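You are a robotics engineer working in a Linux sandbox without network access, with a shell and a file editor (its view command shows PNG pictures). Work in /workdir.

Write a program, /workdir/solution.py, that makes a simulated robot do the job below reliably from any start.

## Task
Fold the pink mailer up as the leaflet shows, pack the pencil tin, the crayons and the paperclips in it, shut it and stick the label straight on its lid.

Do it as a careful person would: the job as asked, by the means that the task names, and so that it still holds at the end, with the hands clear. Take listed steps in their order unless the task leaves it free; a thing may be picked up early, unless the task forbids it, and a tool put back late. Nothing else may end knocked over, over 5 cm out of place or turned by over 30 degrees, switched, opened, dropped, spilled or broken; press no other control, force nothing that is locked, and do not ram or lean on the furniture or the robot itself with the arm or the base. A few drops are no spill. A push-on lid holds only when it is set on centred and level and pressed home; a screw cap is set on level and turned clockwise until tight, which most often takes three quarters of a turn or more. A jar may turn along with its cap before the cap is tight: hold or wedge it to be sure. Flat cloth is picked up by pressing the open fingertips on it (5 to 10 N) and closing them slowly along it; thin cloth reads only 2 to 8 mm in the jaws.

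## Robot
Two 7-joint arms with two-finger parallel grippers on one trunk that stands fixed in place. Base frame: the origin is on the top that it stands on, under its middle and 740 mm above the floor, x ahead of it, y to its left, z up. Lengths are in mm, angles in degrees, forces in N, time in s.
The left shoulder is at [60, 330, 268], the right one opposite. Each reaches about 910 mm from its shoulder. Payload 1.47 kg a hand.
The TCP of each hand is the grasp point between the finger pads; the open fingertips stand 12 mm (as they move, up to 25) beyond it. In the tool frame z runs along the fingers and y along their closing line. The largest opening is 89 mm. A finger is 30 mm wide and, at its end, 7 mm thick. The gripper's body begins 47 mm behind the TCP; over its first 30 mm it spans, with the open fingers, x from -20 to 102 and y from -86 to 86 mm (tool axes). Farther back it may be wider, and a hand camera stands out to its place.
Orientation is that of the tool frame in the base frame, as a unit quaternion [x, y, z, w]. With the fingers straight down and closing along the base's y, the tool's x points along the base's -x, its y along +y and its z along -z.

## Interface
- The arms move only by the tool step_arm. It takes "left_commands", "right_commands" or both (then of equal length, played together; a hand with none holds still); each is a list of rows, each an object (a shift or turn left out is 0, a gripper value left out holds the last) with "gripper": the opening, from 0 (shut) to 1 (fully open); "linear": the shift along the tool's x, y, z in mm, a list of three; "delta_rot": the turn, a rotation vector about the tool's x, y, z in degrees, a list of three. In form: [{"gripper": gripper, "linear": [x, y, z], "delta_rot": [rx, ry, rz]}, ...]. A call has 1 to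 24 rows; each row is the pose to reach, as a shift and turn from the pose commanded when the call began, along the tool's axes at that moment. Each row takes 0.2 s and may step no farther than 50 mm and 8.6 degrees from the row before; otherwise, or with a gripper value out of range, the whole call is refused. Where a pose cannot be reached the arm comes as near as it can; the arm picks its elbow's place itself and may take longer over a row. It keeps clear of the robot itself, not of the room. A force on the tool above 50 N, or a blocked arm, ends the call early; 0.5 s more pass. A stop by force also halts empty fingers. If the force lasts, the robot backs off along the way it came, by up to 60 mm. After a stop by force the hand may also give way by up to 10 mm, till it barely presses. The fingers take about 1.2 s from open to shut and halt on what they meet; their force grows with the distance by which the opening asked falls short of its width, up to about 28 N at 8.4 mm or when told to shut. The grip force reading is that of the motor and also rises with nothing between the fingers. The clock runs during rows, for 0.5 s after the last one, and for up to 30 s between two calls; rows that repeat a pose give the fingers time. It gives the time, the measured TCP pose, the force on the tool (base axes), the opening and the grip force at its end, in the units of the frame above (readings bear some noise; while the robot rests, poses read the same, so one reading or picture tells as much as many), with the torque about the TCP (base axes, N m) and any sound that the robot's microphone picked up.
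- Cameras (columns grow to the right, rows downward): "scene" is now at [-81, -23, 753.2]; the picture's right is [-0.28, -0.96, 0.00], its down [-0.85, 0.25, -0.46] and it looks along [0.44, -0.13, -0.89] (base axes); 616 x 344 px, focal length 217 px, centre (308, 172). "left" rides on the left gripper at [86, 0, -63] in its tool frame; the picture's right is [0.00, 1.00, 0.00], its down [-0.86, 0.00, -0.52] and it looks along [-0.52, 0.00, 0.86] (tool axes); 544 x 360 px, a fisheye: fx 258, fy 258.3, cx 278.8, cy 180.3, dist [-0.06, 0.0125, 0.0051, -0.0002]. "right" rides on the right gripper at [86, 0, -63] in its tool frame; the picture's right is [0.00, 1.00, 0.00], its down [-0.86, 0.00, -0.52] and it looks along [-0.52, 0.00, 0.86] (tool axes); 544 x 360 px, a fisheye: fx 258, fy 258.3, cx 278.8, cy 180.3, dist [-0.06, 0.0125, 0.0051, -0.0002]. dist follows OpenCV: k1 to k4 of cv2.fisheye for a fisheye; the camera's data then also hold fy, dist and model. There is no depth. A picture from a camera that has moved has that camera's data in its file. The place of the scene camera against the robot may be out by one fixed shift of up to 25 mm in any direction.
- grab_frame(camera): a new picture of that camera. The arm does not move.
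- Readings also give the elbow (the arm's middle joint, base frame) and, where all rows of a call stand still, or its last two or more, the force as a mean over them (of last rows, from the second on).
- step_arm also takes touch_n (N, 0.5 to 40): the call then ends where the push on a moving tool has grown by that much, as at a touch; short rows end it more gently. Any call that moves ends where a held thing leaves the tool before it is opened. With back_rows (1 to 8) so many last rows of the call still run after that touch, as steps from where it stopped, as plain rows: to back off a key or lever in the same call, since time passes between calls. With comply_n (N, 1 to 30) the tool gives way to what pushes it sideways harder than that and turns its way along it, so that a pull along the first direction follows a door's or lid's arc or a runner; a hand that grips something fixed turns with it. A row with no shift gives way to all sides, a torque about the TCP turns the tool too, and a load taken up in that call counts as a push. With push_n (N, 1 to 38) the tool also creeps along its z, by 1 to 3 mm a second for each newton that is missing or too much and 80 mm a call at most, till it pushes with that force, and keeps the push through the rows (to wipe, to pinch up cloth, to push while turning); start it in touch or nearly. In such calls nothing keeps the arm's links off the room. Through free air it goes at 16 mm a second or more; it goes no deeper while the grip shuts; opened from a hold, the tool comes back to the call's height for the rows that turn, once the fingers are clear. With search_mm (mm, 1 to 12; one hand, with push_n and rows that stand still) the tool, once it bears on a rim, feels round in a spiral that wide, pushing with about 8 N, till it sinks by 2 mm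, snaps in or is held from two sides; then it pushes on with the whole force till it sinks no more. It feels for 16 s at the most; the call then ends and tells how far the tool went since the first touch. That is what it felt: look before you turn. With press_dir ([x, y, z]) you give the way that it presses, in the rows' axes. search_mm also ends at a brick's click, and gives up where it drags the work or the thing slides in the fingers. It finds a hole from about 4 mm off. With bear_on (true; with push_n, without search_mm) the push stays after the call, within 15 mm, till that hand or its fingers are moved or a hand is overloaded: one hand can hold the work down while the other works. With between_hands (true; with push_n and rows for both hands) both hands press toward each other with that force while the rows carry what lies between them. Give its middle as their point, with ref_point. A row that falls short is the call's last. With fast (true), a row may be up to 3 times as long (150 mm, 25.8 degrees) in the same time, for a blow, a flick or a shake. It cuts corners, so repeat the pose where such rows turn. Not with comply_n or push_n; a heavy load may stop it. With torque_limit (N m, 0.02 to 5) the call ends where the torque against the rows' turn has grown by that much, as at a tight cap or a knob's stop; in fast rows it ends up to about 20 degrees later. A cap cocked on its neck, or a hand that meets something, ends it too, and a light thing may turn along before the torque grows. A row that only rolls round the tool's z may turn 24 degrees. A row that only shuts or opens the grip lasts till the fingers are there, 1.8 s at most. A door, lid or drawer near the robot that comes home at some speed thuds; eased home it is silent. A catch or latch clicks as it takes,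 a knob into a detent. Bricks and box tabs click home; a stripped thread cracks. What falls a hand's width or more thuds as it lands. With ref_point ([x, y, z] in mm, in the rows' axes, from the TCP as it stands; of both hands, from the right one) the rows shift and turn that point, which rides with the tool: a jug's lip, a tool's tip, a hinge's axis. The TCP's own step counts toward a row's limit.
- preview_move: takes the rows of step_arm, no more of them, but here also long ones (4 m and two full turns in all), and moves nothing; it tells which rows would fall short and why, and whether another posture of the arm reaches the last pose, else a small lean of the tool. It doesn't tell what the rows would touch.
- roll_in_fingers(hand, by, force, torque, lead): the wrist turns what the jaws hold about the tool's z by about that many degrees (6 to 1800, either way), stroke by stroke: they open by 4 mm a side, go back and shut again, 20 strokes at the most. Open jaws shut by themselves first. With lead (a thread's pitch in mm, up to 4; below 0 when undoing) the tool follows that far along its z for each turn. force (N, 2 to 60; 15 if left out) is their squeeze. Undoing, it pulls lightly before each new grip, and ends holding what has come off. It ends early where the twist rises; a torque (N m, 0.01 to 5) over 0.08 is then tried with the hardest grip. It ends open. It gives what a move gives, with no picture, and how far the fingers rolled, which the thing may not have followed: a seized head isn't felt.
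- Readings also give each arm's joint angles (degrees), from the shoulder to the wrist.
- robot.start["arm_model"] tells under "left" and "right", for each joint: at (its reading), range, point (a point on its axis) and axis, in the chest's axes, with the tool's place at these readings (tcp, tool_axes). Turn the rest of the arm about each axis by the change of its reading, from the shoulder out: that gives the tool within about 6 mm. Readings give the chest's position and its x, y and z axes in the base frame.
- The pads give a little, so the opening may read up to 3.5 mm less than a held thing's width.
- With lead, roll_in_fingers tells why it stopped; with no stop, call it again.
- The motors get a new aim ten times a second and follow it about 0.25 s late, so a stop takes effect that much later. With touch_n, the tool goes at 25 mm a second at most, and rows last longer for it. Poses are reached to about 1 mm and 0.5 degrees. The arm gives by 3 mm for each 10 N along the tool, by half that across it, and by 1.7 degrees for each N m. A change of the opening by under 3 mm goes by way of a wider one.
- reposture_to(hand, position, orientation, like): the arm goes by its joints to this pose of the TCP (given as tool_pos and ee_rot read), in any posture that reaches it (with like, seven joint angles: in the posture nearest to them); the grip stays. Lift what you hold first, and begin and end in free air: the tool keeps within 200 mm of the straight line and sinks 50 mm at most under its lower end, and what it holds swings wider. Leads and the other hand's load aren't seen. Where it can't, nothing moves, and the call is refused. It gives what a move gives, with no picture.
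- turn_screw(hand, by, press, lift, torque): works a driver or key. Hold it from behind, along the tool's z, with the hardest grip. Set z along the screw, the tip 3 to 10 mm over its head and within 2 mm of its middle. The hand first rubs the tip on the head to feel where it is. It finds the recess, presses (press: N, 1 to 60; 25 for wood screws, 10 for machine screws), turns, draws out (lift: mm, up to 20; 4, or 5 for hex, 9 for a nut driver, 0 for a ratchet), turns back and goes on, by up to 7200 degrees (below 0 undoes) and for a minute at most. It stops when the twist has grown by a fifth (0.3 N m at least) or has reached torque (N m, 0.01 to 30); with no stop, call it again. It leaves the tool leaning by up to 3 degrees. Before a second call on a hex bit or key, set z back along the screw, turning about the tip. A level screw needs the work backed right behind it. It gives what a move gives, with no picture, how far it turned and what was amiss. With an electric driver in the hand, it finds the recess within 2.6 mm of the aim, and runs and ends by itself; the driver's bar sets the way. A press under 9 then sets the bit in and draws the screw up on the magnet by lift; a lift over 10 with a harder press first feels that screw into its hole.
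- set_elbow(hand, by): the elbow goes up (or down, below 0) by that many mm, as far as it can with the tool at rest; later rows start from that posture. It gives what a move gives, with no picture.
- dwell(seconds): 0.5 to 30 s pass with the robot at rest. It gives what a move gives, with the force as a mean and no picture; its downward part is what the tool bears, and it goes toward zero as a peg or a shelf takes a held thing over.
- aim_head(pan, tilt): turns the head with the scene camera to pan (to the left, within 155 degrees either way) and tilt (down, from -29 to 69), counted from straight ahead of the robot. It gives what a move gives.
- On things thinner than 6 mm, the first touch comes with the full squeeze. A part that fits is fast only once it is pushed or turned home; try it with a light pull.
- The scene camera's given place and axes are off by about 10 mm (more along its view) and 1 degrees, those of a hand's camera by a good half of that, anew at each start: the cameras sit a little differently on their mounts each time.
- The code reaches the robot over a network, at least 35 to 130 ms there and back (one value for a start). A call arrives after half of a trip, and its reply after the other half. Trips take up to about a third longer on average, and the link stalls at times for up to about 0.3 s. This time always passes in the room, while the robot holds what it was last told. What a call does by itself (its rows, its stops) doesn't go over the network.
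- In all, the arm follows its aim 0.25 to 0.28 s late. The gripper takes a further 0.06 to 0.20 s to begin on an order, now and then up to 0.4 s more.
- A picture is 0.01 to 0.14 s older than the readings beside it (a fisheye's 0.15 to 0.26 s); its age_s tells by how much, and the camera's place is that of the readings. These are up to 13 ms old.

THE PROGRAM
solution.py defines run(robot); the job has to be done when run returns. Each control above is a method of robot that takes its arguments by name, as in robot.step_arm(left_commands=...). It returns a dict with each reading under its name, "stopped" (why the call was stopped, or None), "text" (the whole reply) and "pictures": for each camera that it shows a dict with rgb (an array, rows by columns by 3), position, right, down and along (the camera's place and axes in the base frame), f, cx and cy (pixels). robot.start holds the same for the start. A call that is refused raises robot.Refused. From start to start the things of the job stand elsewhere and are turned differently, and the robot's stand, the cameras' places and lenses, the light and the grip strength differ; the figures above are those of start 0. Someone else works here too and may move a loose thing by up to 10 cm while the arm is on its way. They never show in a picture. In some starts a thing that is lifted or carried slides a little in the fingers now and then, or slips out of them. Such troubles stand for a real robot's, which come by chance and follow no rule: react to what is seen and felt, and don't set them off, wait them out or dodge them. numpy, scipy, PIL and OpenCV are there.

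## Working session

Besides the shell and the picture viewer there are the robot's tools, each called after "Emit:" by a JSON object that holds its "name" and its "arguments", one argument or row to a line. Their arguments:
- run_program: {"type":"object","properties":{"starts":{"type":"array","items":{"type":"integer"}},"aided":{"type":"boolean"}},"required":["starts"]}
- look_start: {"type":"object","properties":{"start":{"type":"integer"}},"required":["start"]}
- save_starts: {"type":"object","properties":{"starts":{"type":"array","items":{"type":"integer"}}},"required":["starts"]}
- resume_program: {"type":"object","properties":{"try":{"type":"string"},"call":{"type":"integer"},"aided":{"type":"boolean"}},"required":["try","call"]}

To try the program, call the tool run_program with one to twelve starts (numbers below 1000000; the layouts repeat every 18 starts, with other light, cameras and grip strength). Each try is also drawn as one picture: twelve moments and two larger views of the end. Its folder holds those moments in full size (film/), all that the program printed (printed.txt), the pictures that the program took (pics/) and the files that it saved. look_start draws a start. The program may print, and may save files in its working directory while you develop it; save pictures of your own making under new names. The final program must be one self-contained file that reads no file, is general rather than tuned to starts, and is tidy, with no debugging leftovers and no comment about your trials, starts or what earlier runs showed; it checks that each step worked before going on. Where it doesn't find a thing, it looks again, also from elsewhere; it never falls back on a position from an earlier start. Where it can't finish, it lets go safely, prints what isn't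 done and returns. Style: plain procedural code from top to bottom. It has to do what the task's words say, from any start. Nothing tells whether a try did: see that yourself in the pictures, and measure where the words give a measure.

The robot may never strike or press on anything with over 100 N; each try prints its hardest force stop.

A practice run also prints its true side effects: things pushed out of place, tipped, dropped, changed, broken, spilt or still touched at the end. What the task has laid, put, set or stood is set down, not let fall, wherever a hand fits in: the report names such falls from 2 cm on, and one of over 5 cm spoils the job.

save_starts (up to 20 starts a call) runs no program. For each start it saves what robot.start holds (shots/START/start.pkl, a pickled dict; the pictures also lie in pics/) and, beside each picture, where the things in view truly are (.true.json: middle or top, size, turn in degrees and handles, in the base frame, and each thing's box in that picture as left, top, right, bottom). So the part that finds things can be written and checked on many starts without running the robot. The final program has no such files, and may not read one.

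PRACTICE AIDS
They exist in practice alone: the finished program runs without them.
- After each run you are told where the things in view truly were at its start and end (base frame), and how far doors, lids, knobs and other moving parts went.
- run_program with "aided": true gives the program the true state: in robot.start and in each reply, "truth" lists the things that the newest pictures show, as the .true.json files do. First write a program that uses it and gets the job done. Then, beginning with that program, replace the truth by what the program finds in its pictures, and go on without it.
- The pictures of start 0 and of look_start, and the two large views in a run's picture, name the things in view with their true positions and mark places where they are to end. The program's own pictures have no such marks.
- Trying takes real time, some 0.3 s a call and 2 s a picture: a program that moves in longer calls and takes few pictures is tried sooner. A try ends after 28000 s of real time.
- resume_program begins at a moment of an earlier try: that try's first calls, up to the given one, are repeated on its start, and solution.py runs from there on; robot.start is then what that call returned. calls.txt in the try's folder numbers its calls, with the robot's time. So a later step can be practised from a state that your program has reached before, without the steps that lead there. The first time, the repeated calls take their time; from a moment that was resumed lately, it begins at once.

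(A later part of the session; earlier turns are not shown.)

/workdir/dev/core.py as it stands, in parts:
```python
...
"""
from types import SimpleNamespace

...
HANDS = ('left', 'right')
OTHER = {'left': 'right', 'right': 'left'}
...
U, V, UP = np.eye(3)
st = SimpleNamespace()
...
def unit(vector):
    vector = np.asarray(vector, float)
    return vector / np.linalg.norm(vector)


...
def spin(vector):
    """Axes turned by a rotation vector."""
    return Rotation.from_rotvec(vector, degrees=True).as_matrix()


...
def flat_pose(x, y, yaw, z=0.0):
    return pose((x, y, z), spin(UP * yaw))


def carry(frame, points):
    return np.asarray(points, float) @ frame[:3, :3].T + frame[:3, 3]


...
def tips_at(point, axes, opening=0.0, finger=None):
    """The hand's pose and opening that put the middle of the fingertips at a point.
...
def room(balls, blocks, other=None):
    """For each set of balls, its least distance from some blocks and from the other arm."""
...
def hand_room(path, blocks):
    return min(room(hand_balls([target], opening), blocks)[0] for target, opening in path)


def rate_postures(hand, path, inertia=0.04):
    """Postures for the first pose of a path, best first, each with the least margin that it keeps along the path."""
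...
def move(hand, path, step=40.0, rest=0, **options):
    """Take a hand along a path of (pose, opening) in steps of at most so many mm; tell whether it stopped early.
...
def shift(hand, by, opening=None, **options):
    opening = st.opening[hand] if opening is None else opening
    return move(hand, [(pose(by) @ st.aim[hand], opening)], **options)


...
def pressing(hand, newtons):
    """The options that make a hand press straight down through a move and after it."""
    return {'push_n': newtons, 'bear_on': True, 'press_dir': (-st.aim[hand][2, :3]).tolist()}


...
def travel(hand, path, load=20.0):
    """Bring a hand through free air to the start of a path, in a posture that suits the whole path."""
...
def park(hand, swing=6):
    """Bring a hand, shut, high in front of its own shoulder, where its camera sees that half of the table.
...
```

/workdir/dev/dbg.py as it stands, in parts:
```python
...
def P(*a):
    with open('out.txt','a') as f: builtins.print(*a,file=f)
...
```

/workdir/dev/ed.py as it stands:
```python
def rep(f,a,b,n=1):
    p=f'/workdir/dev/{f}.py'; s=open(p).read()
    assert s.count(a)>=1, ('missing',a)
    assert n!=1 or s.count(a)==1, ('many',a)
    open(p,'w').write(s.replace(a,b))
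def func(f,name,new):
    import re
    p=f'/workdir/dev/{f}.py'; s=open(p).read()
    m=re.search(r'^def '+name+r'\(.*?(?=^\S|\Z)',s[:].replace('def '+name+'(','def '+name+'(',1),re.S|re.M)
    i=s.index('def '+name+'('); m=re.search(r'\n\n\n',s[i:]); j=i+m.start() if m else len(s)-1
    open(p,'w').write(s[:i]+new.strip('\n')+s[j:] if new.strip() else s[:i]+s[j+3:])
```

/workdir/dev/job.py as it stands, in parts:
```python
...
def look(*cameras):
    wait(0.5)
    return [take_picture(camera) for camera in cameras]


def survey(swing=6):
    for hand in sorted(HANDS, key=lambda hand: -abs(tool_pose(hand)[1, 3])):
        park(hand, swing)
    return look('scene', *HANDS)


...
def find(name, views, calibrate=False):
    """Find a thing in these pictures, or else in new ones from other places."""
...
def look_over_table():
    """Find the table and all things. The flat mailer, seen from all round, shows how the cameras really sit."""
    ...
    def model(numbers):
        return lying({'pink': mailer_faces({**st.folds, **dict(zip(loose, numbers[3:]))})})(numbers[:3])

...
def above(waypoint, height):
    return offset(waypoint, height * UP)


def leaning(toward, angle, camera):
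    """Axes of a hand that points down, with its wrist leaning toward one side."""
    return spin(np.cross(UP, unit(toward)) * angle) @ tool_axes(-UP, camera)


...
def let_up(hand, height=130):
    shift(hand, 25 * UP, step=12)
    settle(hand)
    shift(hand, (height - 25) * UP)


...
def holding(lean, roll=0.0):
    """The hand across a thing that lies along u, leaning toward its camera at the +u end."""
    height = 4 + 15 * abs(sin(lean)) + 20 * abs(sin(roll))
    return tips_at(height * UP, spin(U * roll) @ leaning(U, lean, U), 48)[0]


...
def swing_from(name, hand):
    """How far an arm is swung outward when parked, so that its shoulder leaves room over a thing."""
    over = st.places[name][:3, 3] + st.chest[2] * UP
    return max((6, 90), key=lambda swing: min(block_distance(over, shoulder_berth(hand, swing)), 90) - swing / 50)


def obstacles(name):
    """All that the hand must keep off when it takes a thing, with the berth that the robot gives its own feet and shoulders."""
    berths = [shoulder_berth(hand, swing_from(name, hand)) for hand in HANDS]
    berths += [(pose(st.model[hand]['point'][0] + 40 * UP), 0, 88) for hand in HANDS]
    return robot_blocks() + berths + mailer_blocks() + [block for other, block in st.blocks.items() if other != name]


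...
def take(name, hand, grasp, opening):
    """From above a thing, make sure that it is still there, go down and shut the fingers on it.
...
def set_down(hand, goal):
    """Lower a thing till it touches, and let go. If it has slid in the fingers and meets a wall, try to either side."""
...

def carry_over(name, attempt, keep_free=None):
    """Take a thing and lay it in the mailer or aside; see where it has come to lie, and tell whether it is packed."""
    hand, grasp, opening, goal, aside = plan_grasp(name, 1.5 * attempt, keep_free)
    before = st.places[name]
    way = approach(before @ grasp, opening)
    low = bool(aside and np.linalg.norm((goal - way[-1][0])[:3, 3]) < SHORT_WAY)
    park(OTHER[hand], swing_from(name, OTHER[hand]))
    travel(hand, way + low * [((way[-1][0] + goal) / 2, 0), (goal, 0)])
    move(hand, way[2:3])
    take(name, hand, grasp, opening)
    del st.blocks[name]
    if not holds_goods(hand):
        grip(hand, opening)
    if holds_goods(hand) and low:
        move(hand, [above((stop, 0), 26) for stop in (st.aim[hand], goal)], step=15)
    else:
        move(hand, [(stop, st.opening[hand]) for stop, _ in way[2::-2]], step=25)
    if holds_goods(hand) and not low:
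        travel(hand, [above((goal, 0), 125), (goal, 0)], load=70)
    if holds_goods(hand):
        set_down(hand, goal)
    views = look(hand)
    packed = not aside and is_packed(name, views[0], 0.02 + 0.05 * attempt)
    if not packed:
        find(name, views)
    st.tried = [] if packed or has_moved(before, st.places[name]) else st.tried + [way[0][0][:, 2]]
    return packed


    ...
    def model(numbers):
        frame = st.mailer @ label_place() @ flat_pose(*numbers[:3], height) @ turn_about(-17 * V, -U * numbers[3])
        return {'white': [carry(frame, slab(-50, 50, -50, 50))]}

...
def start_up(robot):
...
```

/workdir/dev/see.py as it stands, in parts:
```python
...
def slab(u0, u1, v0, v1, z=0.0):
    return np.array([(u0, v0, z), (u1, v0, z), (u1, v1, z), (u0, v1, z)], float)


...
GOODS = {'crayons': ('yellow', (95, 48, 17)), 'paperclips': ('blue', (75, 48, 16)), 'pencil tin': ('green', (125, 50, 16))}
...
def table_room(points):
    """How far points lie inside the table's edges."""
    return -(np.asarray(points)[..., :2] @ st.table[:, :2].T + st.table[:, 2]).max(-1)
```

Emit:
{"name": "run_program", "arguments": {
  "starts": [13],
  "aided": true
}}

```text
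start 13: the program ran to its end; ended at 357 s after 152 calls; force stops 10, the hardest at 75 N; side effects: none; picture: runs/073_start13/film.png
truly, at the start (base frame, mm): pink mailer middle [278.0, 188.0, 2.0], turned 75.0 degrees; pencil tin middle [94.0, -230.0, 8.0], turned 175.0 degrees; pink mailer inside top [274.0, 189.0, 3.0], turned 75.0 degrees; crayons middle [279.0, -212.0, 9.0], turned 172.0 degrees; paperclips middle [333.0, -126.0, 8.0], turned -100.0 degrees; label middle [48.0, 537.0, 75.0], turned 59.0 degrees; pink mailer right inner wall middle [336.0, 407.0, 2.0], turned to 0.0 degrees (shut 90.0, open 0.0); pink mailer right wall top middle [326.0, 368.0, 2.0], turned to 0.0 degrees (shut 90.0, open 0.0); pink mailer right front ear middle [409.0, 292.0, 2.0], turned to -0.0 degrees (shut 90.0, open 0.0); pink mailer right outer wall middle [316.0, 329.0, 2.0], turned to -0.0 degrees (shut 90.0, open 0.0); pink mailer right back ear middle [216.0, 343.0, 2.0], turned to 0.0 degrees (shut 90.0, open 0.0); pink mailer left front ear middle [341.0, 33.0, 2.0], turned to -0.0 degrees (shut 90.0, open 0.0); pink mailer front wall middle [376.0, 162.0, 2.0], turned to 0.0 degrees (shut 90.0, open 0.0); pink mailer right lid wing middle [115.0, 360.0, 2.0], turned to 0.0 degrees (shut 90.0, open 0.0); pink mailer left wall top middle [231.0, 7.0, 2.0], turned to 0.0 degrees (shut 90.0, open 0.0); pink mailer back wall middle [180.0, 214.0, 2.0], turned to -0.0 degrees (shut 90.0, open 0.0)
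truly, at the end (base frame, mm): pink mailer middle [278.0, 188.0, 2.0], turned 75.0 degrees; pencil tin middle [94.0, -230.0, 8.0], turned 175.0 degrees; pink mailer inside top [274.0, 189.0, 3.0], turned 75.0 degrees; crayons middle [279.0, -212.0, 9.0], turned 172.0 degrees; paperclips middle [333.0, -126.0, 8.0], turned -100.0 degrees; label middle [24.0, 475.0, 75.0], turned 39.0 degrees; pink mailer right wall top middle [326.0, 368.0, 2.0], turned to 0.7 degrees (shut 90.0, open 0.0); pink mailer right inner wall middle [336.0, 407.0, 2.0], turned to -0.0 degrees (shut 90.0, open 0.0); pink mailer right front ear middle [409.0, 292.0, 2.0], turned to 0.0 degrees (shut 90.0, open 0.0); pink mailer right outer wall middle [315.0, 329.0, 2.0], turned to -0.0 degrees (shut 90.0, open 0.0); pink mailer right back ear middle [215.0, 343.0, 2.0], turned to 0.0 degrees (shut 90.0, open 0.0); pink mailer front wall middle [376.0, 162.0, 2.0], turned to 0.0 degrees (shut 90.0, open 0.0); pink mailer back wall middle [180.0, 214.0, 2.0], turned to -0.0 degrees (shut 90.0, open 0.0); pink mailer right lid wing middle [115.0, 360.0, 2.0], turned to -0.0 degrees (shut 90.0, open 0.0)
truly, parts that move: pink mailer right inner wall turns from 90 (shut) to 0 (open) degrees: 0 at the start, 0 to 0 on the way, -0 at the end; pink mailer right wall top turns from 90 (shut) to 0 (open) degrees: 0 at the start, 0 to 0.7 on the way, 0.7 at the end; pink mailer right front ear turns from 90 (shut) to 0 (open) degrees: -0 at the start, -0 to -0 on the way, 0 at the end; pink mailer right outer wall turns from 90 (shut) to 0 (open) degrees: -0 at the start, -0 to -0 on the way, -0 at the end; pink mailer right back ear turns from 90 (shut) to 0 (open) degrees: 0 at the start, 0 to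 0 on the way, 0 at the end; pink mailer left front ear turns from 90 (shut) to 0 (open) degrees: -0 at the start, -0 to -0 on the way, 0 at the end; pink mailer front wall turns from 90 (shut) to 0 (open) degrees: 0 at the start, 0 to 0 on the way, 0 at the end; pink mailer right lid wing turns from 90 (shut) to 0 (open) degrees: 0 at the start, 0 to 0 on the way, -0 at the end
```

```bash
cd /workdir && ./b core see job dbg; grep -v "^  #" runs/073_start13/out.txt | cut -c1-100
```

```text
02:51:26
R right -90 -70 30 0 m 26 tip r 80 None
R right -90 -70 30 90 m 10 tip r 80 None
R right -90 -70 45 0 m 32 tip r 78 None
R right -90 -70 45 90 m 37 tip r 72 None
R right -90 -70 60 0 m 45 tip r 159 touch
R right -90 -70 60 90 m 45 tip r 72 None
right -130 -80 30 0 no -3
right -130 -80 30 90 no -3
right -130 -80 45 0 no -52
right -130 -80 45 90 no -52
right -130 -80 60 0 no -57
right -130 -80 60 90 no -57
R left -60 -40 30 0 m 19 tip r 88 None
R left -60 -40 30 90 m 22 tip r 84 None
R left -60 -40 45 0 m 22 tip r 87 None
R left -60 -40 45 90 m 22 tip r 81 None
R left -60 -40 60 0 m 45 tip r 161 touch
R left -60 -40 60 90 m 45 tip r 79 None
R left 0 0 30 0 m 18 tip r 97 None
R left 0 0 30 90 m 14 tip r 92 None
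R left 0 0 45 0 m 23 tip r 96 None
R left 0 0 45 90 m 23 tip r 89 None
R left 0 0 60 0 m 45 tip r 160 touch
R left 0 0 60 90 m 45 tip r 85 None
R left 90 70 30 0 m 19 tip r 186 touch
R left 90 70 30 90 m 21 tip r 183 touch
R left 90 70 45 0 m 22 tip r 187 touch
R left 90 70 45 90 m 22 tip r 185 touch
R left 90 70 60 0 m 45 tip r 189 touch
R left 90 70 60 90 m 45 tip r 184 touch
end 357 real 245 cpu 10
```

```bash
cd /workdir && python - <<'E'
import sys; sys.path.insert(0,'dev')
from ed import *
rep('job',"def carry_over(",'''def drag_out(name):
    """Press the fingertips on a thing that they cannot get round, and draw it into the open."""
    place, (length, breadth, height), others = st.places[name], GOODS[name][1], obstacles(name)

    def openness(way):
        stops = place[:3, 3] + np.outer((0.3, 0.6, 1), way)
        gaps = room((stops[:, None] + 8 * UP, 0), others)
        return np.minimum(gaps, 70).sum() + 3 * min(table_room(stops[-1]), 70) + min(stops[-1, 0], 200) / 2

    way = max((spin(UP * angle) @ (90 * U) for angle in range(0, 360, 10)), key=openness)
    spots = [(0, 0, height), *slab(9 - length / 2, length / 2 - 9, 9 - breadth / 2, breadth / 2 - 9, height)]
    options = []
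    for point, turn, lean, camera in product(spots, (0, -45, 45), (15, 32, 45), (90, -90)):
        axes = spin(UP * turn) @ leaning(way, lean, spin(UP * camera) @ way)
        path = [tips_at(carry(place, point) + by, axes) for by in (way + 110 * UP, way / 3 + 30 * UP, 12 * UP, way + 12 * UP)]
        options.append((3 * min(hand_room(path, others), 8) - abs(point[0]) / 6 - abs(turn) / 45, path))
    options = sorted(options, key=lambda option: -option[0])[:12]
    (_, path), hand = max(product(options, HANDS), key=lambda pair: pair[0][0] + min(rate_postures(pair[1], pair[0][1])[1][0], 25))
    park(OTHER[hand], swing_from(name, OTHER[hand]))
    travel(hand, path)
    move(hand, path[1:3], step=20)
    shift(hand, (0, 0, 0), rest=7, **pressing(hand, 8))
    shift(hand, way, step=3, **pressing(hand, 8))
    let_up(hand)
    find(name, look(hand))


def carry_over(''')
rep('core',"from types import","from itertools import product\nfrom types import")
E
cat > dev/x7.py <<'E'

def tr(name):
    look('scene',*HANDS); t=TR[name]; return np.round(t['centre'][:2]),t['yaw']
def shove(name,hand,goal,yaw):
    """lay a thing near a column, then push it under"""
    col=np.array(st.model[hand]['point'][0]); out=unit(np.array([*goal,0])-col); P0=flat_pose(*(col+out*175)[:2],yaw)
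    g=max((flat_pose(0,0,e)@holding(2) for e in(0,180)),key=lambda g:rate_postures(hand,[(st.places[name]@g,66),(P0@g,48)])[1][0])
    travel(hand,[above((st.places[name]@g,66),110)]); take(name,hand,g,66); let_up(hand); del st.blocks[name]; travel(hand,[above((P0@g,0),110)],load=70); set_down(hand,P0@g)
    axes=leaning(out+.5*U,40,spin(UP*90)@(out+.5*U)); r=np.linalg.norm(np.array([*goal,0])-col)+31
    path=[tips_at(col+out*q+UP*z,axes) for q,z in((225,100),(225,12),(r,12))]; travel(hand,path); move(hand,path[1:],step=8); move(hand,path[1::-1]); find(name,survey()); P('shoved',name,tr(name))
def _run(robot):
    start_up(robot); look_over_table()
    for name,goal,yaw in (('paperclips',(105,-378),45),('crayons',(60,-395),0),('pencil tin',None,0)):
        if goal: shove(name,'right',goal,yaw)
        for k in range(2):
            a=tr(name); drag_out(name); b=tr(name); P('DRAG',name,a,b)
            if np.linalg.norm(a[0]-b[0])>40: break
        if goal: carry_over(name,0,(np.array([[[120,-420,0.]]]),np.array([110])))
E
./b core see job dbg x7
```

```text
02:51:57
```

Emit:
{"name": "run_program", "arguments": {
  "starts": [1],
  "aided": true
}}

```text
start 1: the program ran to its end; ended at 315 s after 208 calls; force stops 0; side effects: crayons was let fall 3 cm into its place; picture: runs/074_start1/film.png
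truly, at the start (base frame, mm): pink mailer middle [244.0, -110.0, 2.0], turned 92.0 degrees; pencil tin middle [252.0, -567.0, 8.0], turned 101.0 degrees; pink mailer inside top [240.0, -110.0, 3.0], turned 92.0 degrees; crayons middle [196.0, -428.0, 9.0], turned -13.0 degrees; paperclips middle [354.0, -405.0, 8.0], turned -129.0 degrees; label middle [89.0, 185.0, 75.0], turned 112.0 degrees; pink mailer right front ear middle [341.0, 27.0, 2.0], turned to -0.0 degrees (shut 90.0, open 0.0); pink mailer front wall middle [346.0, -107.0, 2.0], turned to 0.0 degrees (shut 90.0, open 0.0); pink mailer right outer wall middle [240.0, 36.0, 2.0], turned to -0.0 degrees (shut 90.0, open 0.0); pink mailer right wall top middle [239.0, 77.0, 2.0], turned to 0.0 degrees (shut 90.0, open 0.0); pink mailer left front ear middle [349.0, -241.0, 2.0], turned to -0.0 degrees (shut 90.0, open 0.0); pink mailer right inner wall middle [238.0, 117.0, 2.0], turned to 0.0 degrees (shut 90.0, open 0.0); pink mailer right back ear middle [140.0, 21.0, 2.0], turned to 0.0 degrees (shut 90.0, open 0.0); pink mailer left outer wall middle [249.0, -256.0, 2.0], turned to -0.0 degrees (shut 90.0, open 0.0); pink mailer back wall middle [143.0, -113.0, 2.0], turned to -0.0 degrees (shut 90.0, open 0.0); pink mailer left wall top middle [250.0, -297.0, 2.0], turned to 0.0 degrees (shut 90.0, open 0.0)
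truly, at the end (base frame, mm): pink mailer middle [280.0, -24.0, 2.0], turned 109.0 degrees; pencil tin middle [342.0, -568.0, 8.0], turned 102.0 degrees; pink mailer inside top [276.0, -25.0, 3.0], turned 109.0 degrees; crayons middle [313.0, -244.0, 12.0], turned -17.0 degrees; paperclips middle [197.0, -371.0, 8.0], turned -148.0 degrees; label middle [89.0, 185.0, 75.0], turned 112.0 degrees; pink mailer left inner wall middle [352.0, -239.0, 2.0], turned to 0.1 degrees (shut 90.0, open 0.0); pink mailer left wall top middle [339.0, -201.0, 2.0], turned to -0.1 degrees (shut 90.0, open 0.0); pink mailer right front ear middle [332.0, 135.0, 2.0], turned to 0.0 degrees (shut 90.0, open 0.0); pink mailer right inner wall middle [207.0, 191.0, 2.0], turned to -0.0 degrees (shut 90.0, open 0.0); pink mailer left back ear middle [227.0, -183.0, 2.0], turned to 0.0 degrees (shut 90.0, open 0.0); pink mailer left outer wall middle [326.0, -162.0, 2.0], turned to -0.0 degrees (shut 90.0, open 0.0); pink mailer right wall top middle [220.0, 153.0, 2.0], turned to -0.0 degrees (shut 90.0, open 0.0)
truly, parts that move: pink mailer right front ear turns from 90 (shut) to 0 (open) degrees: -0 at the start, -0 to -0 on the way, 0 at the end; pink mailer front wall turns from 90 (shut) to 0 (open) degrees: 0 at the start, 0 to 0 on the way, 0 at the end; pink mailer right outer wall turns from 90 (shut) to 0 (open) degrees: -0 at the start, -0 to -0 on the way, 0 at the end; pink mailer right wall top turns from 90 (shut) to 0 (open) degrees: 0 at the start, 0 to 0 on the way, -0 at the end; pink mailer left front ear turns from 90 (shut) to 0 (open) degrees: -0 at the start, -0 to -0 on the way, -0 at the end; pink mailer right inner wall turns from 90 (shut) to 0 (open)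 degrees: 0 at the start, 0 to 0 on the way, -0 at the end; pink mailer right back ear turns from 90 (shut) to 0 (open) degrees: 0 at the start, 0 to 0 on the way, 0 at the end; pink mailer left outer wall turns from 90 (shut) to 0 (open) degrees: -0 at the start, -0 to -0 on the way, -0 at the end
```

```bash
cd /workdir && ./b core see job dbg; grep -E "DRAG|shoved|EXTRA|STOP|Error|Failed|line" runs/074_start1/out.txt | sed -E 's/, approached as far as the arm can//' | cut -c1-130
```

```text
02:57:54
  #44 EXTRA {'right hand out of reach': "row 3 (row 3: the arm would meet the robot's body; short by 7.0 mm and 0.0 degrees)", 'th
shoved paperclips (array([ 122., -409.]), -134.0)
DRAG paperclips (array([ 122., -409.]), -134.0) (array([ 123., -410.]), -135.0)
DRAG paperclips (array([ 123., -410.]), -135.0) (array([ 188., -371.]), -138.0)
shoved crayons (array([ 236., -343.]), -24.0)
DRAG crayons (array([ 236., -343.]), -24.0) (array([ 305., -286.]), -16.0)
  #187 STOP stopped in row 8 (left hand): the held thing left the tool; the commanded pose is now the measured one
DRAG pencil tin (array([ 252., -567.]), 101.0) (array([ 342., -568.]), 102.0)
```

```bash
cd /workdir && grep -n "^def " dev/job.py
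```

```text
5:def look(*cameras):
10:def survey(swing=6):
16:def spot(name, views, calibrate=False):
46:def find(name, views, calibrate=False):
55:def find_leaflet(views):
72:def leaflet_ahead():
76:def look_over_table():
96:def pink_cover(views, place, folds):
102:def trace_mailer(views):
111:def see_mailer(side, *gauged):
143:def on_mailer(*path):
147:def offset(waypoint, by):
151:def above(waypoint, height):
155:def leaning(toward, angle, camera):
160:def hand_on(side):
165:def tip_height(hand):
171:def pushing(point, normal, axes):
178:def front_flap(side):
182:def side_flap(side, v):
186:def on_edge(flap, angle, lean, opening=OPEN, depth=0.0, bite=0.0):
196:def on_front_wall(u, lean=0.0, floor=0.0, wall=90.0):
203:def behind_lid(side, angle):
213:def on_back(side, angle, radius):
220:def behind_ear(side, end, angle):
230:def ear_path(side, name):
240:def under_side(side, radius, angle, lean=25, opening=60):
246:def astride_side(side, u, z, lean, opening):
252:def lid_frames(lid, tuck):
258:def on_tuck_flap(side, lid, tuck, opening, back=0):
263:def behind_wing(side, angle):
269:def over_lid(side, lid, radius, lean, opening):
275:def tucking(side, lid, tuck, lean, reach=45):
285:def hold_down(hand, point, axes, newtons):
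292:def hold_floor(side):
302:def hold_flap(side):
310:def let_up(hand, height=130):
316:def step_aside(side):
321:def holds_card(hand):
325:def take_front_wall(side, lean=4):
339:def leave_front_wall(side):
344:def overbend(hand, path, seconds):
353:def table_edge():
358:def moved_to(place, path):
362:def creasing(side):
366:def slide_to(x, y, yaw, bend):
373:def inner_place(side, aside=0, berth=176):
381:def folding_work(side, whole=True):
395:def space_needed(work):
402:def swept(way, rim, middles, radii):
408:def choose_workplace(side):
436:def clear_away(balls):
447:def drag_blank(goal):
457:def choose_pivot():
464:def turn_blank():
491:def feel_edge(hand, flap, newtons):
511:def reach_flap(hand, flap, afterwards):
515:def prise(hand, flap, newtons):
528:def raise_front_wall(side):
560:def move_to_workplace(side, way):
568:def break_long_creases(side):
589:def raise_back_wall(side):
605:def crease_back_wall(side):
625:def push_in_ear(side, name):
636:def fold_ears_at(side, names):
646:def fold_ears(side, *names):
654:def raise_side(side, v):
673:def right_lid(side):
683:def press_tabs_home(side):
697:def roll_side(side):
728:def draw_in(side, place):
734:def fold_mailer():
778:def holding(lean, roll=0.0):
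784:def slots_for(name, lean):
791:def shoulder_berth(hand, swing):
797:def swing_from(name, hand):
803:def obstacles(name):
810:def approach(grasp, opening):
817:def way_aside(name, hand, keep_free):
836:def plan_grasp(name, caution, keep_free):
865:def is_packed(name, view, leeway):
873:def holds_goods(hand):
877:def has_moved(before, after):
882:def take(name, hand, grasp, opening):
898:def set_down(hand, goal):
914:def drag_out(name):
941:def carry_over(name, attempt, keep_free=None):
970:def pack(name):
975:def pack_goods():
982:def crease_tuck_flap(side):
1003:def fold_wing(side):
1018:def hold_ridge(side):
1027:def lower_lid(side):
1048:def press_lid_home(side):
1060:def shut_mailer():
1094:def on_label(frame, corner, pitch, camera, opening=0, back=0):
1100:def label_place():
1105:def laying(corner, camera, droop, opening=0, back=0):
1111:def plan_peeling():
1125:def peel_label():
1153:def see_label(side, height, droop):
1168:def lay_label():
1197:def stick_label():
1214:def start_up(robot):
1225:def let_go():
1234:def run(robot):
```

```bash
cd /workdir && sed -n 765,981p dev/job.py; sed -n 430,447p dev/job.py
```

```text
    let_up(far)
    park(far)
    draw_in(side, inner_place(side, 120, 130))
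    grip(near, 30)
    let_up(near)
    see_mailer(side)


# ---------------------------------------------------------------- packing

SHORT_WAY = 400


def holding(lean, roll=0.0):
    """The hand across a thing that lies along u, leaning toward its camera at the +u end."""
    height = 4 + 15 * abs(sin(lean)) + 20 * abs(sin(roll))
    return tips_at(height * UP, spin(U * roll) @ leaning(U, lean, U), 48)[0]


def slots_for(name, lean):
    """The hand's poses that lay a thing in the mailer: the two small boxes across its floor, the tin along them on top."""
    if name == 'pencil tin':
        return [st.mailer @ flat_pose(8 * end, -10, 90 - 90 * end, 20) @ holding(min(lean, 16), 8 * end) for end in (1, -1)]
    return [st.mailer @ flat_pose(*{'crayons': (31, 5), 'paperclips': (-31, 2)}[name], -90, 3) @ holding(np.clip(lean, 12, 19))]


def shoulder_berth(hand, swing):
    """The berth that the robot gives the shoulder of a parked arm, which bulges to one side."""
    shoulder = st.chest + st.model[hand]['point'][0]
    return flat_pose(*shoulder[:2], swing * np.sign(shoulder[1]), shoulder[2]) @ pose(25 * V), (0, 25, 0), 96


def swing_from(name, hand):
    """How far an arm is swung outward when parked, so that its shoulder leaves room over a thing."""
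    over = st.places[name][:3, 3] + st.chest[2] * UP
    return max((6, 90), key=lambda swing: min(block_distance(over, shoulder_berth(hand, swing)), 90) - swing / 50)


def obstacles(name):
    """All that the hand must keep off when it takes a thing, with the berth that the robot gives its own feet and shoulders."""
    berths = [shoulder_berth(hand, swing_from(name, hand)) for hand in HANDS]
    berths += [(pose(st.model[hand]['point'][0] + 40 * UP), 0, 88) for hand in HANDS]
    return robot_blocks() + berths + mailer_blocks() + [block for other, block in st.blocks.items() if other != name]


def approach(grasp, opening):
    """The way down to a thing. Between the robot's columns, the hand first comes in level from the front."""
    over = grasp @ pose(-110 * UP)
    ahead = max(220 - over[0, 3], 0) * (abs(over[1, 3]) < 300)
    return [(pose(part * ahead * U) @ over, opening) for part in (1, 0.5, 0)] + [(grasp, opening)]


def way_aside(name, hand, keep_free):
    """A shift that takes a thing within easy reach and leaves room all round it, also from some balls; and the room that it lacks.

    Up to SHORT_WAY, the thing goes straight and low.
    """
    ways = np.array([spin(UP * angle) @ (far * U) for angle in range(0, 360, 5) for far in range(90, 900, 20)])
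    lengths, stops = np.linalg.norm(ways, axis=1), st.places[name][:3, 3] + ways[:, None] * [[0.25], [0.5], [0.75], [1]]
    ends, radius, others = stops[:, -1], GOODS[name][1][0] / 2 + 30, obstacles(name)
    reach = np.linalg.norm(ends - st.model[hand]['point'][0], axis=1)
    gaps = [room((stops[:, :3] + 110 * UP, np.array([45, 60, 75])), others) * (lengths < SHORT_WAY),
            room((ends[:, None] + [8 * UP, 150 * UP], np.array([radius, 120])), others), table_room(ends) - radius,
            room((ends[:, None], 140), robot_blocks()) / 3, reach - 260, 680 - reach, ends[:, 0] - 200]
    if keep_free:
        gaps += [(cdist(ends, keep_free[0][0]) - keep_free[1]).min(1) - radius]
    lacks = -np.minimum(gaps, 0).sum(0)
    best = np.argmin(lacks + np.minimum(lengths, 500) / 20)
    return ways[best], lacks[best]


def plan_grasp(name, caution, keep_free):
    """The hand, its pose on a thing, its opening and its pose for setting the thing down that leave the most room.

    Also tells whether the thing is only set aside: to keep some space free, or because it can only be taken awkwardly.
    Directions of the fingers that have already been tried in vain count for less.
    """
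    place, others, overhang = st.places[name], obstacles(name), GOODS[name][1][0] / 2 - 10
    options = sorted((abs(lean - 12) / 3 + abs(twist) / 3 + abs(roll) + 8 * (along > 0) + 8 * aside,
                      end + twist, lean, roll, along, aside) for aside in {True, bool(keep_free)} for end in (0, 180)
                     for twist, along in ((0, 0), (-22, 0), (22, 0), (0, overhang))[:3 + aside]
                     for lean in (12, 2, 19, 28, 40)[:4 + (along > 0)] for roll in (0, -7, 7))
    best = -np.inf, None
    for hand in sorted(HANDS, key=lambda hand: np.linalg.norm(place[:3, 3] - st.model[hand]['point'][0])):
        margins = [rate_postures(hand, [above((slot, 0), 120), (slot, 0)])[1][0] for slot in slots_for(name, 12)]
        way, lack = way_aside(name, hand, keep_free)
        for cost, turn, lean, roll, along, aside in options:
            grasp, opening = flat_pose(0, 0, turn) @ pose(along * U) @ holding(lean, roll), 66 if turn % 180 == 0 else 80
            goal = pose(way) @ place @ grasp if aside else slots_for(name, lean)[np.argmax(margins)]
            path = approach(place @ grasp, opening) + aside * [(pose(way / 2) @ place @ grasp, 48), (goal, 48)]
            cost += aside * lack / 2 + 12 * sum(along_fingers @ path[0][0][:, 2] > cos(3) for along_fingers in st.tried)
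            score = min(25 + 6 * (hand_room(path[:4] + path[5:], others) - caution), 35 if aside else max(margins), 35) - cost
            if score > best[0]:
                postures, ratings = rate_postures(hand, path)
                score = min(score, ratings[0] - cost - (6 if aside else 30) * (postures[0, 5] < 0))
            if score > best[0]:
                best = score, (hand, grasp, opening, goal, aside)
    return best[1]


def is_packed(name, view, leeway):
    """Whether a thing shows on the mailer's floor, with at most some share of it where the lid's flaps come down."""
    colour, (length, breadth, _) = GOODS[name]
    grid = np.insert(np.mgrid[-100:101:4, -60:61:4].reshape(2, -1).T, 2, 36 if name == 'pencil tin' else 20, axis=1)
    shares = (sample(view, colour, project(view, carry(st.mailer, grid))) > 0.5) * 16 / (length * breadth)
    return shares.sum() > 0.35 and shares[(abs(grid[:, 0]) > 90) | (grid[:, 1] < -54)].sum() < leeway


def holds_goods(hand):
    return 42 < width(hand) < 55 and st.opening[hand] == 0


def has_moved(before, after):
    gap = np.linalg.inv(before) @ after
    return np.linalg.norm(gap[:3, 3]) > 15 or abs(wrap(heading(gap[:, 0]), 180)) > 10


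def take(name, hand, grasp, opening):
    """From above a thing, make sure that it is still there, go down and shut the fingers on it.

    Glare may hide it from here. Then it is enough that it has just been found again, unmoved, from elsewhere.
    """
    place = st.places[name]
    if spot(name, look(hand, 'scene')) and not has_moved(place, st.places[name]):
        place = st.places[name] @ flat_pose(0, 0, 180 * (place[:, 0] @ st.places[name][:, 0] < 0))
    elif not st.tried:
        return
    if not move(hand, [(place @ grasp @ pose(-40 * UP), opening)], step=25, rest=1):
        if move(hand, [(place @ grasp, opening)], touch_n=8):
            shift(hand, 5 * UP)
        grip(hand, 0)


def set_down(hand, goal):
    """Lower a thing till it touches, and let go. If it has slid in the fingers and meets a wall, try to either side."""
    for along in (0, 14, -14, 28, -28):
        over = pose(along * unit(goal[:3, 0] * (1, 1, 0))) @ goal, 0
        move(hand, [above(over, min(st.aim[hand][2, 3] - goal[2, 3] + 12 * bool(along), 90))], rest=1)
        if not holds_goods(hand):
            break
        move(hand, [above(over, -6)], touch_n=5)
        if tool_pose(hand)[2, 3] < goal[2, 3] + 38:
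            grip(hand, 59)
            break
    else:
        raise Failed('a thing did not go into the mailer')
    let_up(hand, 150)


def drag_out(name):
    """Press the fingertips on a thing that they cannot get round, and draw it into the open."""
    place, (length, breadth, height), others = st.places[name], GOODS[name][1], obstacles(name)

    def openness(way):
        stops = place[:3, 3] + np.outer((0.3, 0.6, 1), way)
        gaps = room((stops[:, None] + 8 * UP, 0), others)
        return np.minimum(gaps, 70).sum() + 3 * min(table_room(stops[-1]), 70) + min(stops[-1, 0], 200) / 2

    way = max((spin(UP * angle) @ (90 * U) for angle in range(0, 360, 10)), key=openness)
    spots = [(0, 0, height), *slab(9 - length / 2, length / 2 - 9, 9 - breadth / 2, breadth / 2 - 9, height)]
    options = []
    for point, turn, lean, camera in product(spots, (0, -45, 45), (15, 32, 45), (90, -90)):
        axes = spin(UP * turn) @ leaning(way, lean, spin(UP * camera) @ way)
        path = [tips_at(carry(place, point) + by, axes) for by in (way + 110 * UP, way / 3 + 30 * UP, 12 * UP, way + 12 * UP)]
        options.append((3 * min(hand_room(path, others), 8) - abs(point[0]) / 6 - abs(turn) / 45, path))
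    options = sorted(options, key=lambda option: -option[0])[:12]
    (_, path), hand = max(product(options, HANDS), key=lambda pair: pair[0][0] + min(rate_postures(pair[1], pair[0][1])[1][0], 25))
    park(OTHER[hand], swing_from(name, OTHER[hand]))
    travel(hand, path)
    move(hand, path[1:3], step=20)
    shift(hand, (0, 0, 0), rest=7, **pressing(hand, 8))
    shift(hand, way, step=3, **pressing(hand, 8))
    let_up(hand)
    find(name, look(hand))


def carry_over(name, attempt, keep_free=None):
    """Take a thing and lay it in the mailer or aside; see where it has come to lie, and tell whether it is packed."""
    hand, grasp, opening, goal, aside = plan_grasp(name, 1.5 * attempt, keep_free)
    before = st.places[name]
    way = approach(before @ grasp, opening)
    low = bool(aside and np.linalg.norm((goal - way[-1][0])[:3, 3]) < SHORT_WAY)
    park(OTHER[hand], swing_from(name, OTHER[hand]))
    travel(hand, way + low * [((way[-1][0] + goal) / 2, 0), (goal, 0)])
    move(hand, way[2:3])
    take(name, hand, grasp, opening)
    del st.blocks[name]
    if not holds_goods(hand):
        grip(hand, opening)
    if holds_goods(hand) and low:
        move(hand, [above((stop, 0), 26) for stop in (st.aim[hand], goal)], step=15)
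    else:
        move(hand, [(stop, st.opening[hand]) for stop, _ in way[2::-2]], step=25)
    if holds_goods(hand) and not low:
        travel(hand, [above((goal, 0), 125), (goal, 0)], load=70)
    if holds_goods(hand):
        set_down(hand, goal)
    views = look(hand)
    packed = not aside and is_packed(name, views[0], 0.02 + 0.05 * attempt)
    if not packed:
        find(name, views)
    st.tried = [] if packed or has_moved(before, st.places[name]) else st.tried + [way[0][0][:, 2]]
    return packed


def pack(name):
    if not any(carry_over(name, attempt) for attempt in range(8)):
        raise Failed(f'the {name} could not be packed')


def pack_goods():
    for name in GOODS:
        pack(name)


# ---------------------------------------------------------------- shutting

            if cost < best[0]:
                cost += max(22 - rate_postures(hand_on(end), moved_to(flat_pose(*place), path))[1][0], 0)
        best = min(best, (cost, (*place, bend)), key=lambda option: option[0])
    return slide_to(*best[1])


def clear_away(balls):
    """Set aside the goods that lie in a space that the mailer or the hands are going to sweep."""
    for attempt in range(8):
        names = [name for name in GOODS if room(balls, [st.blocks[name]])[0] < 12]
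        if not names:
            return
        carry_over(names[0], attempt, balls)
        find('mailer', survey())
    raise Failed('no room could be made for folding')


def drag_blank(goal):
```

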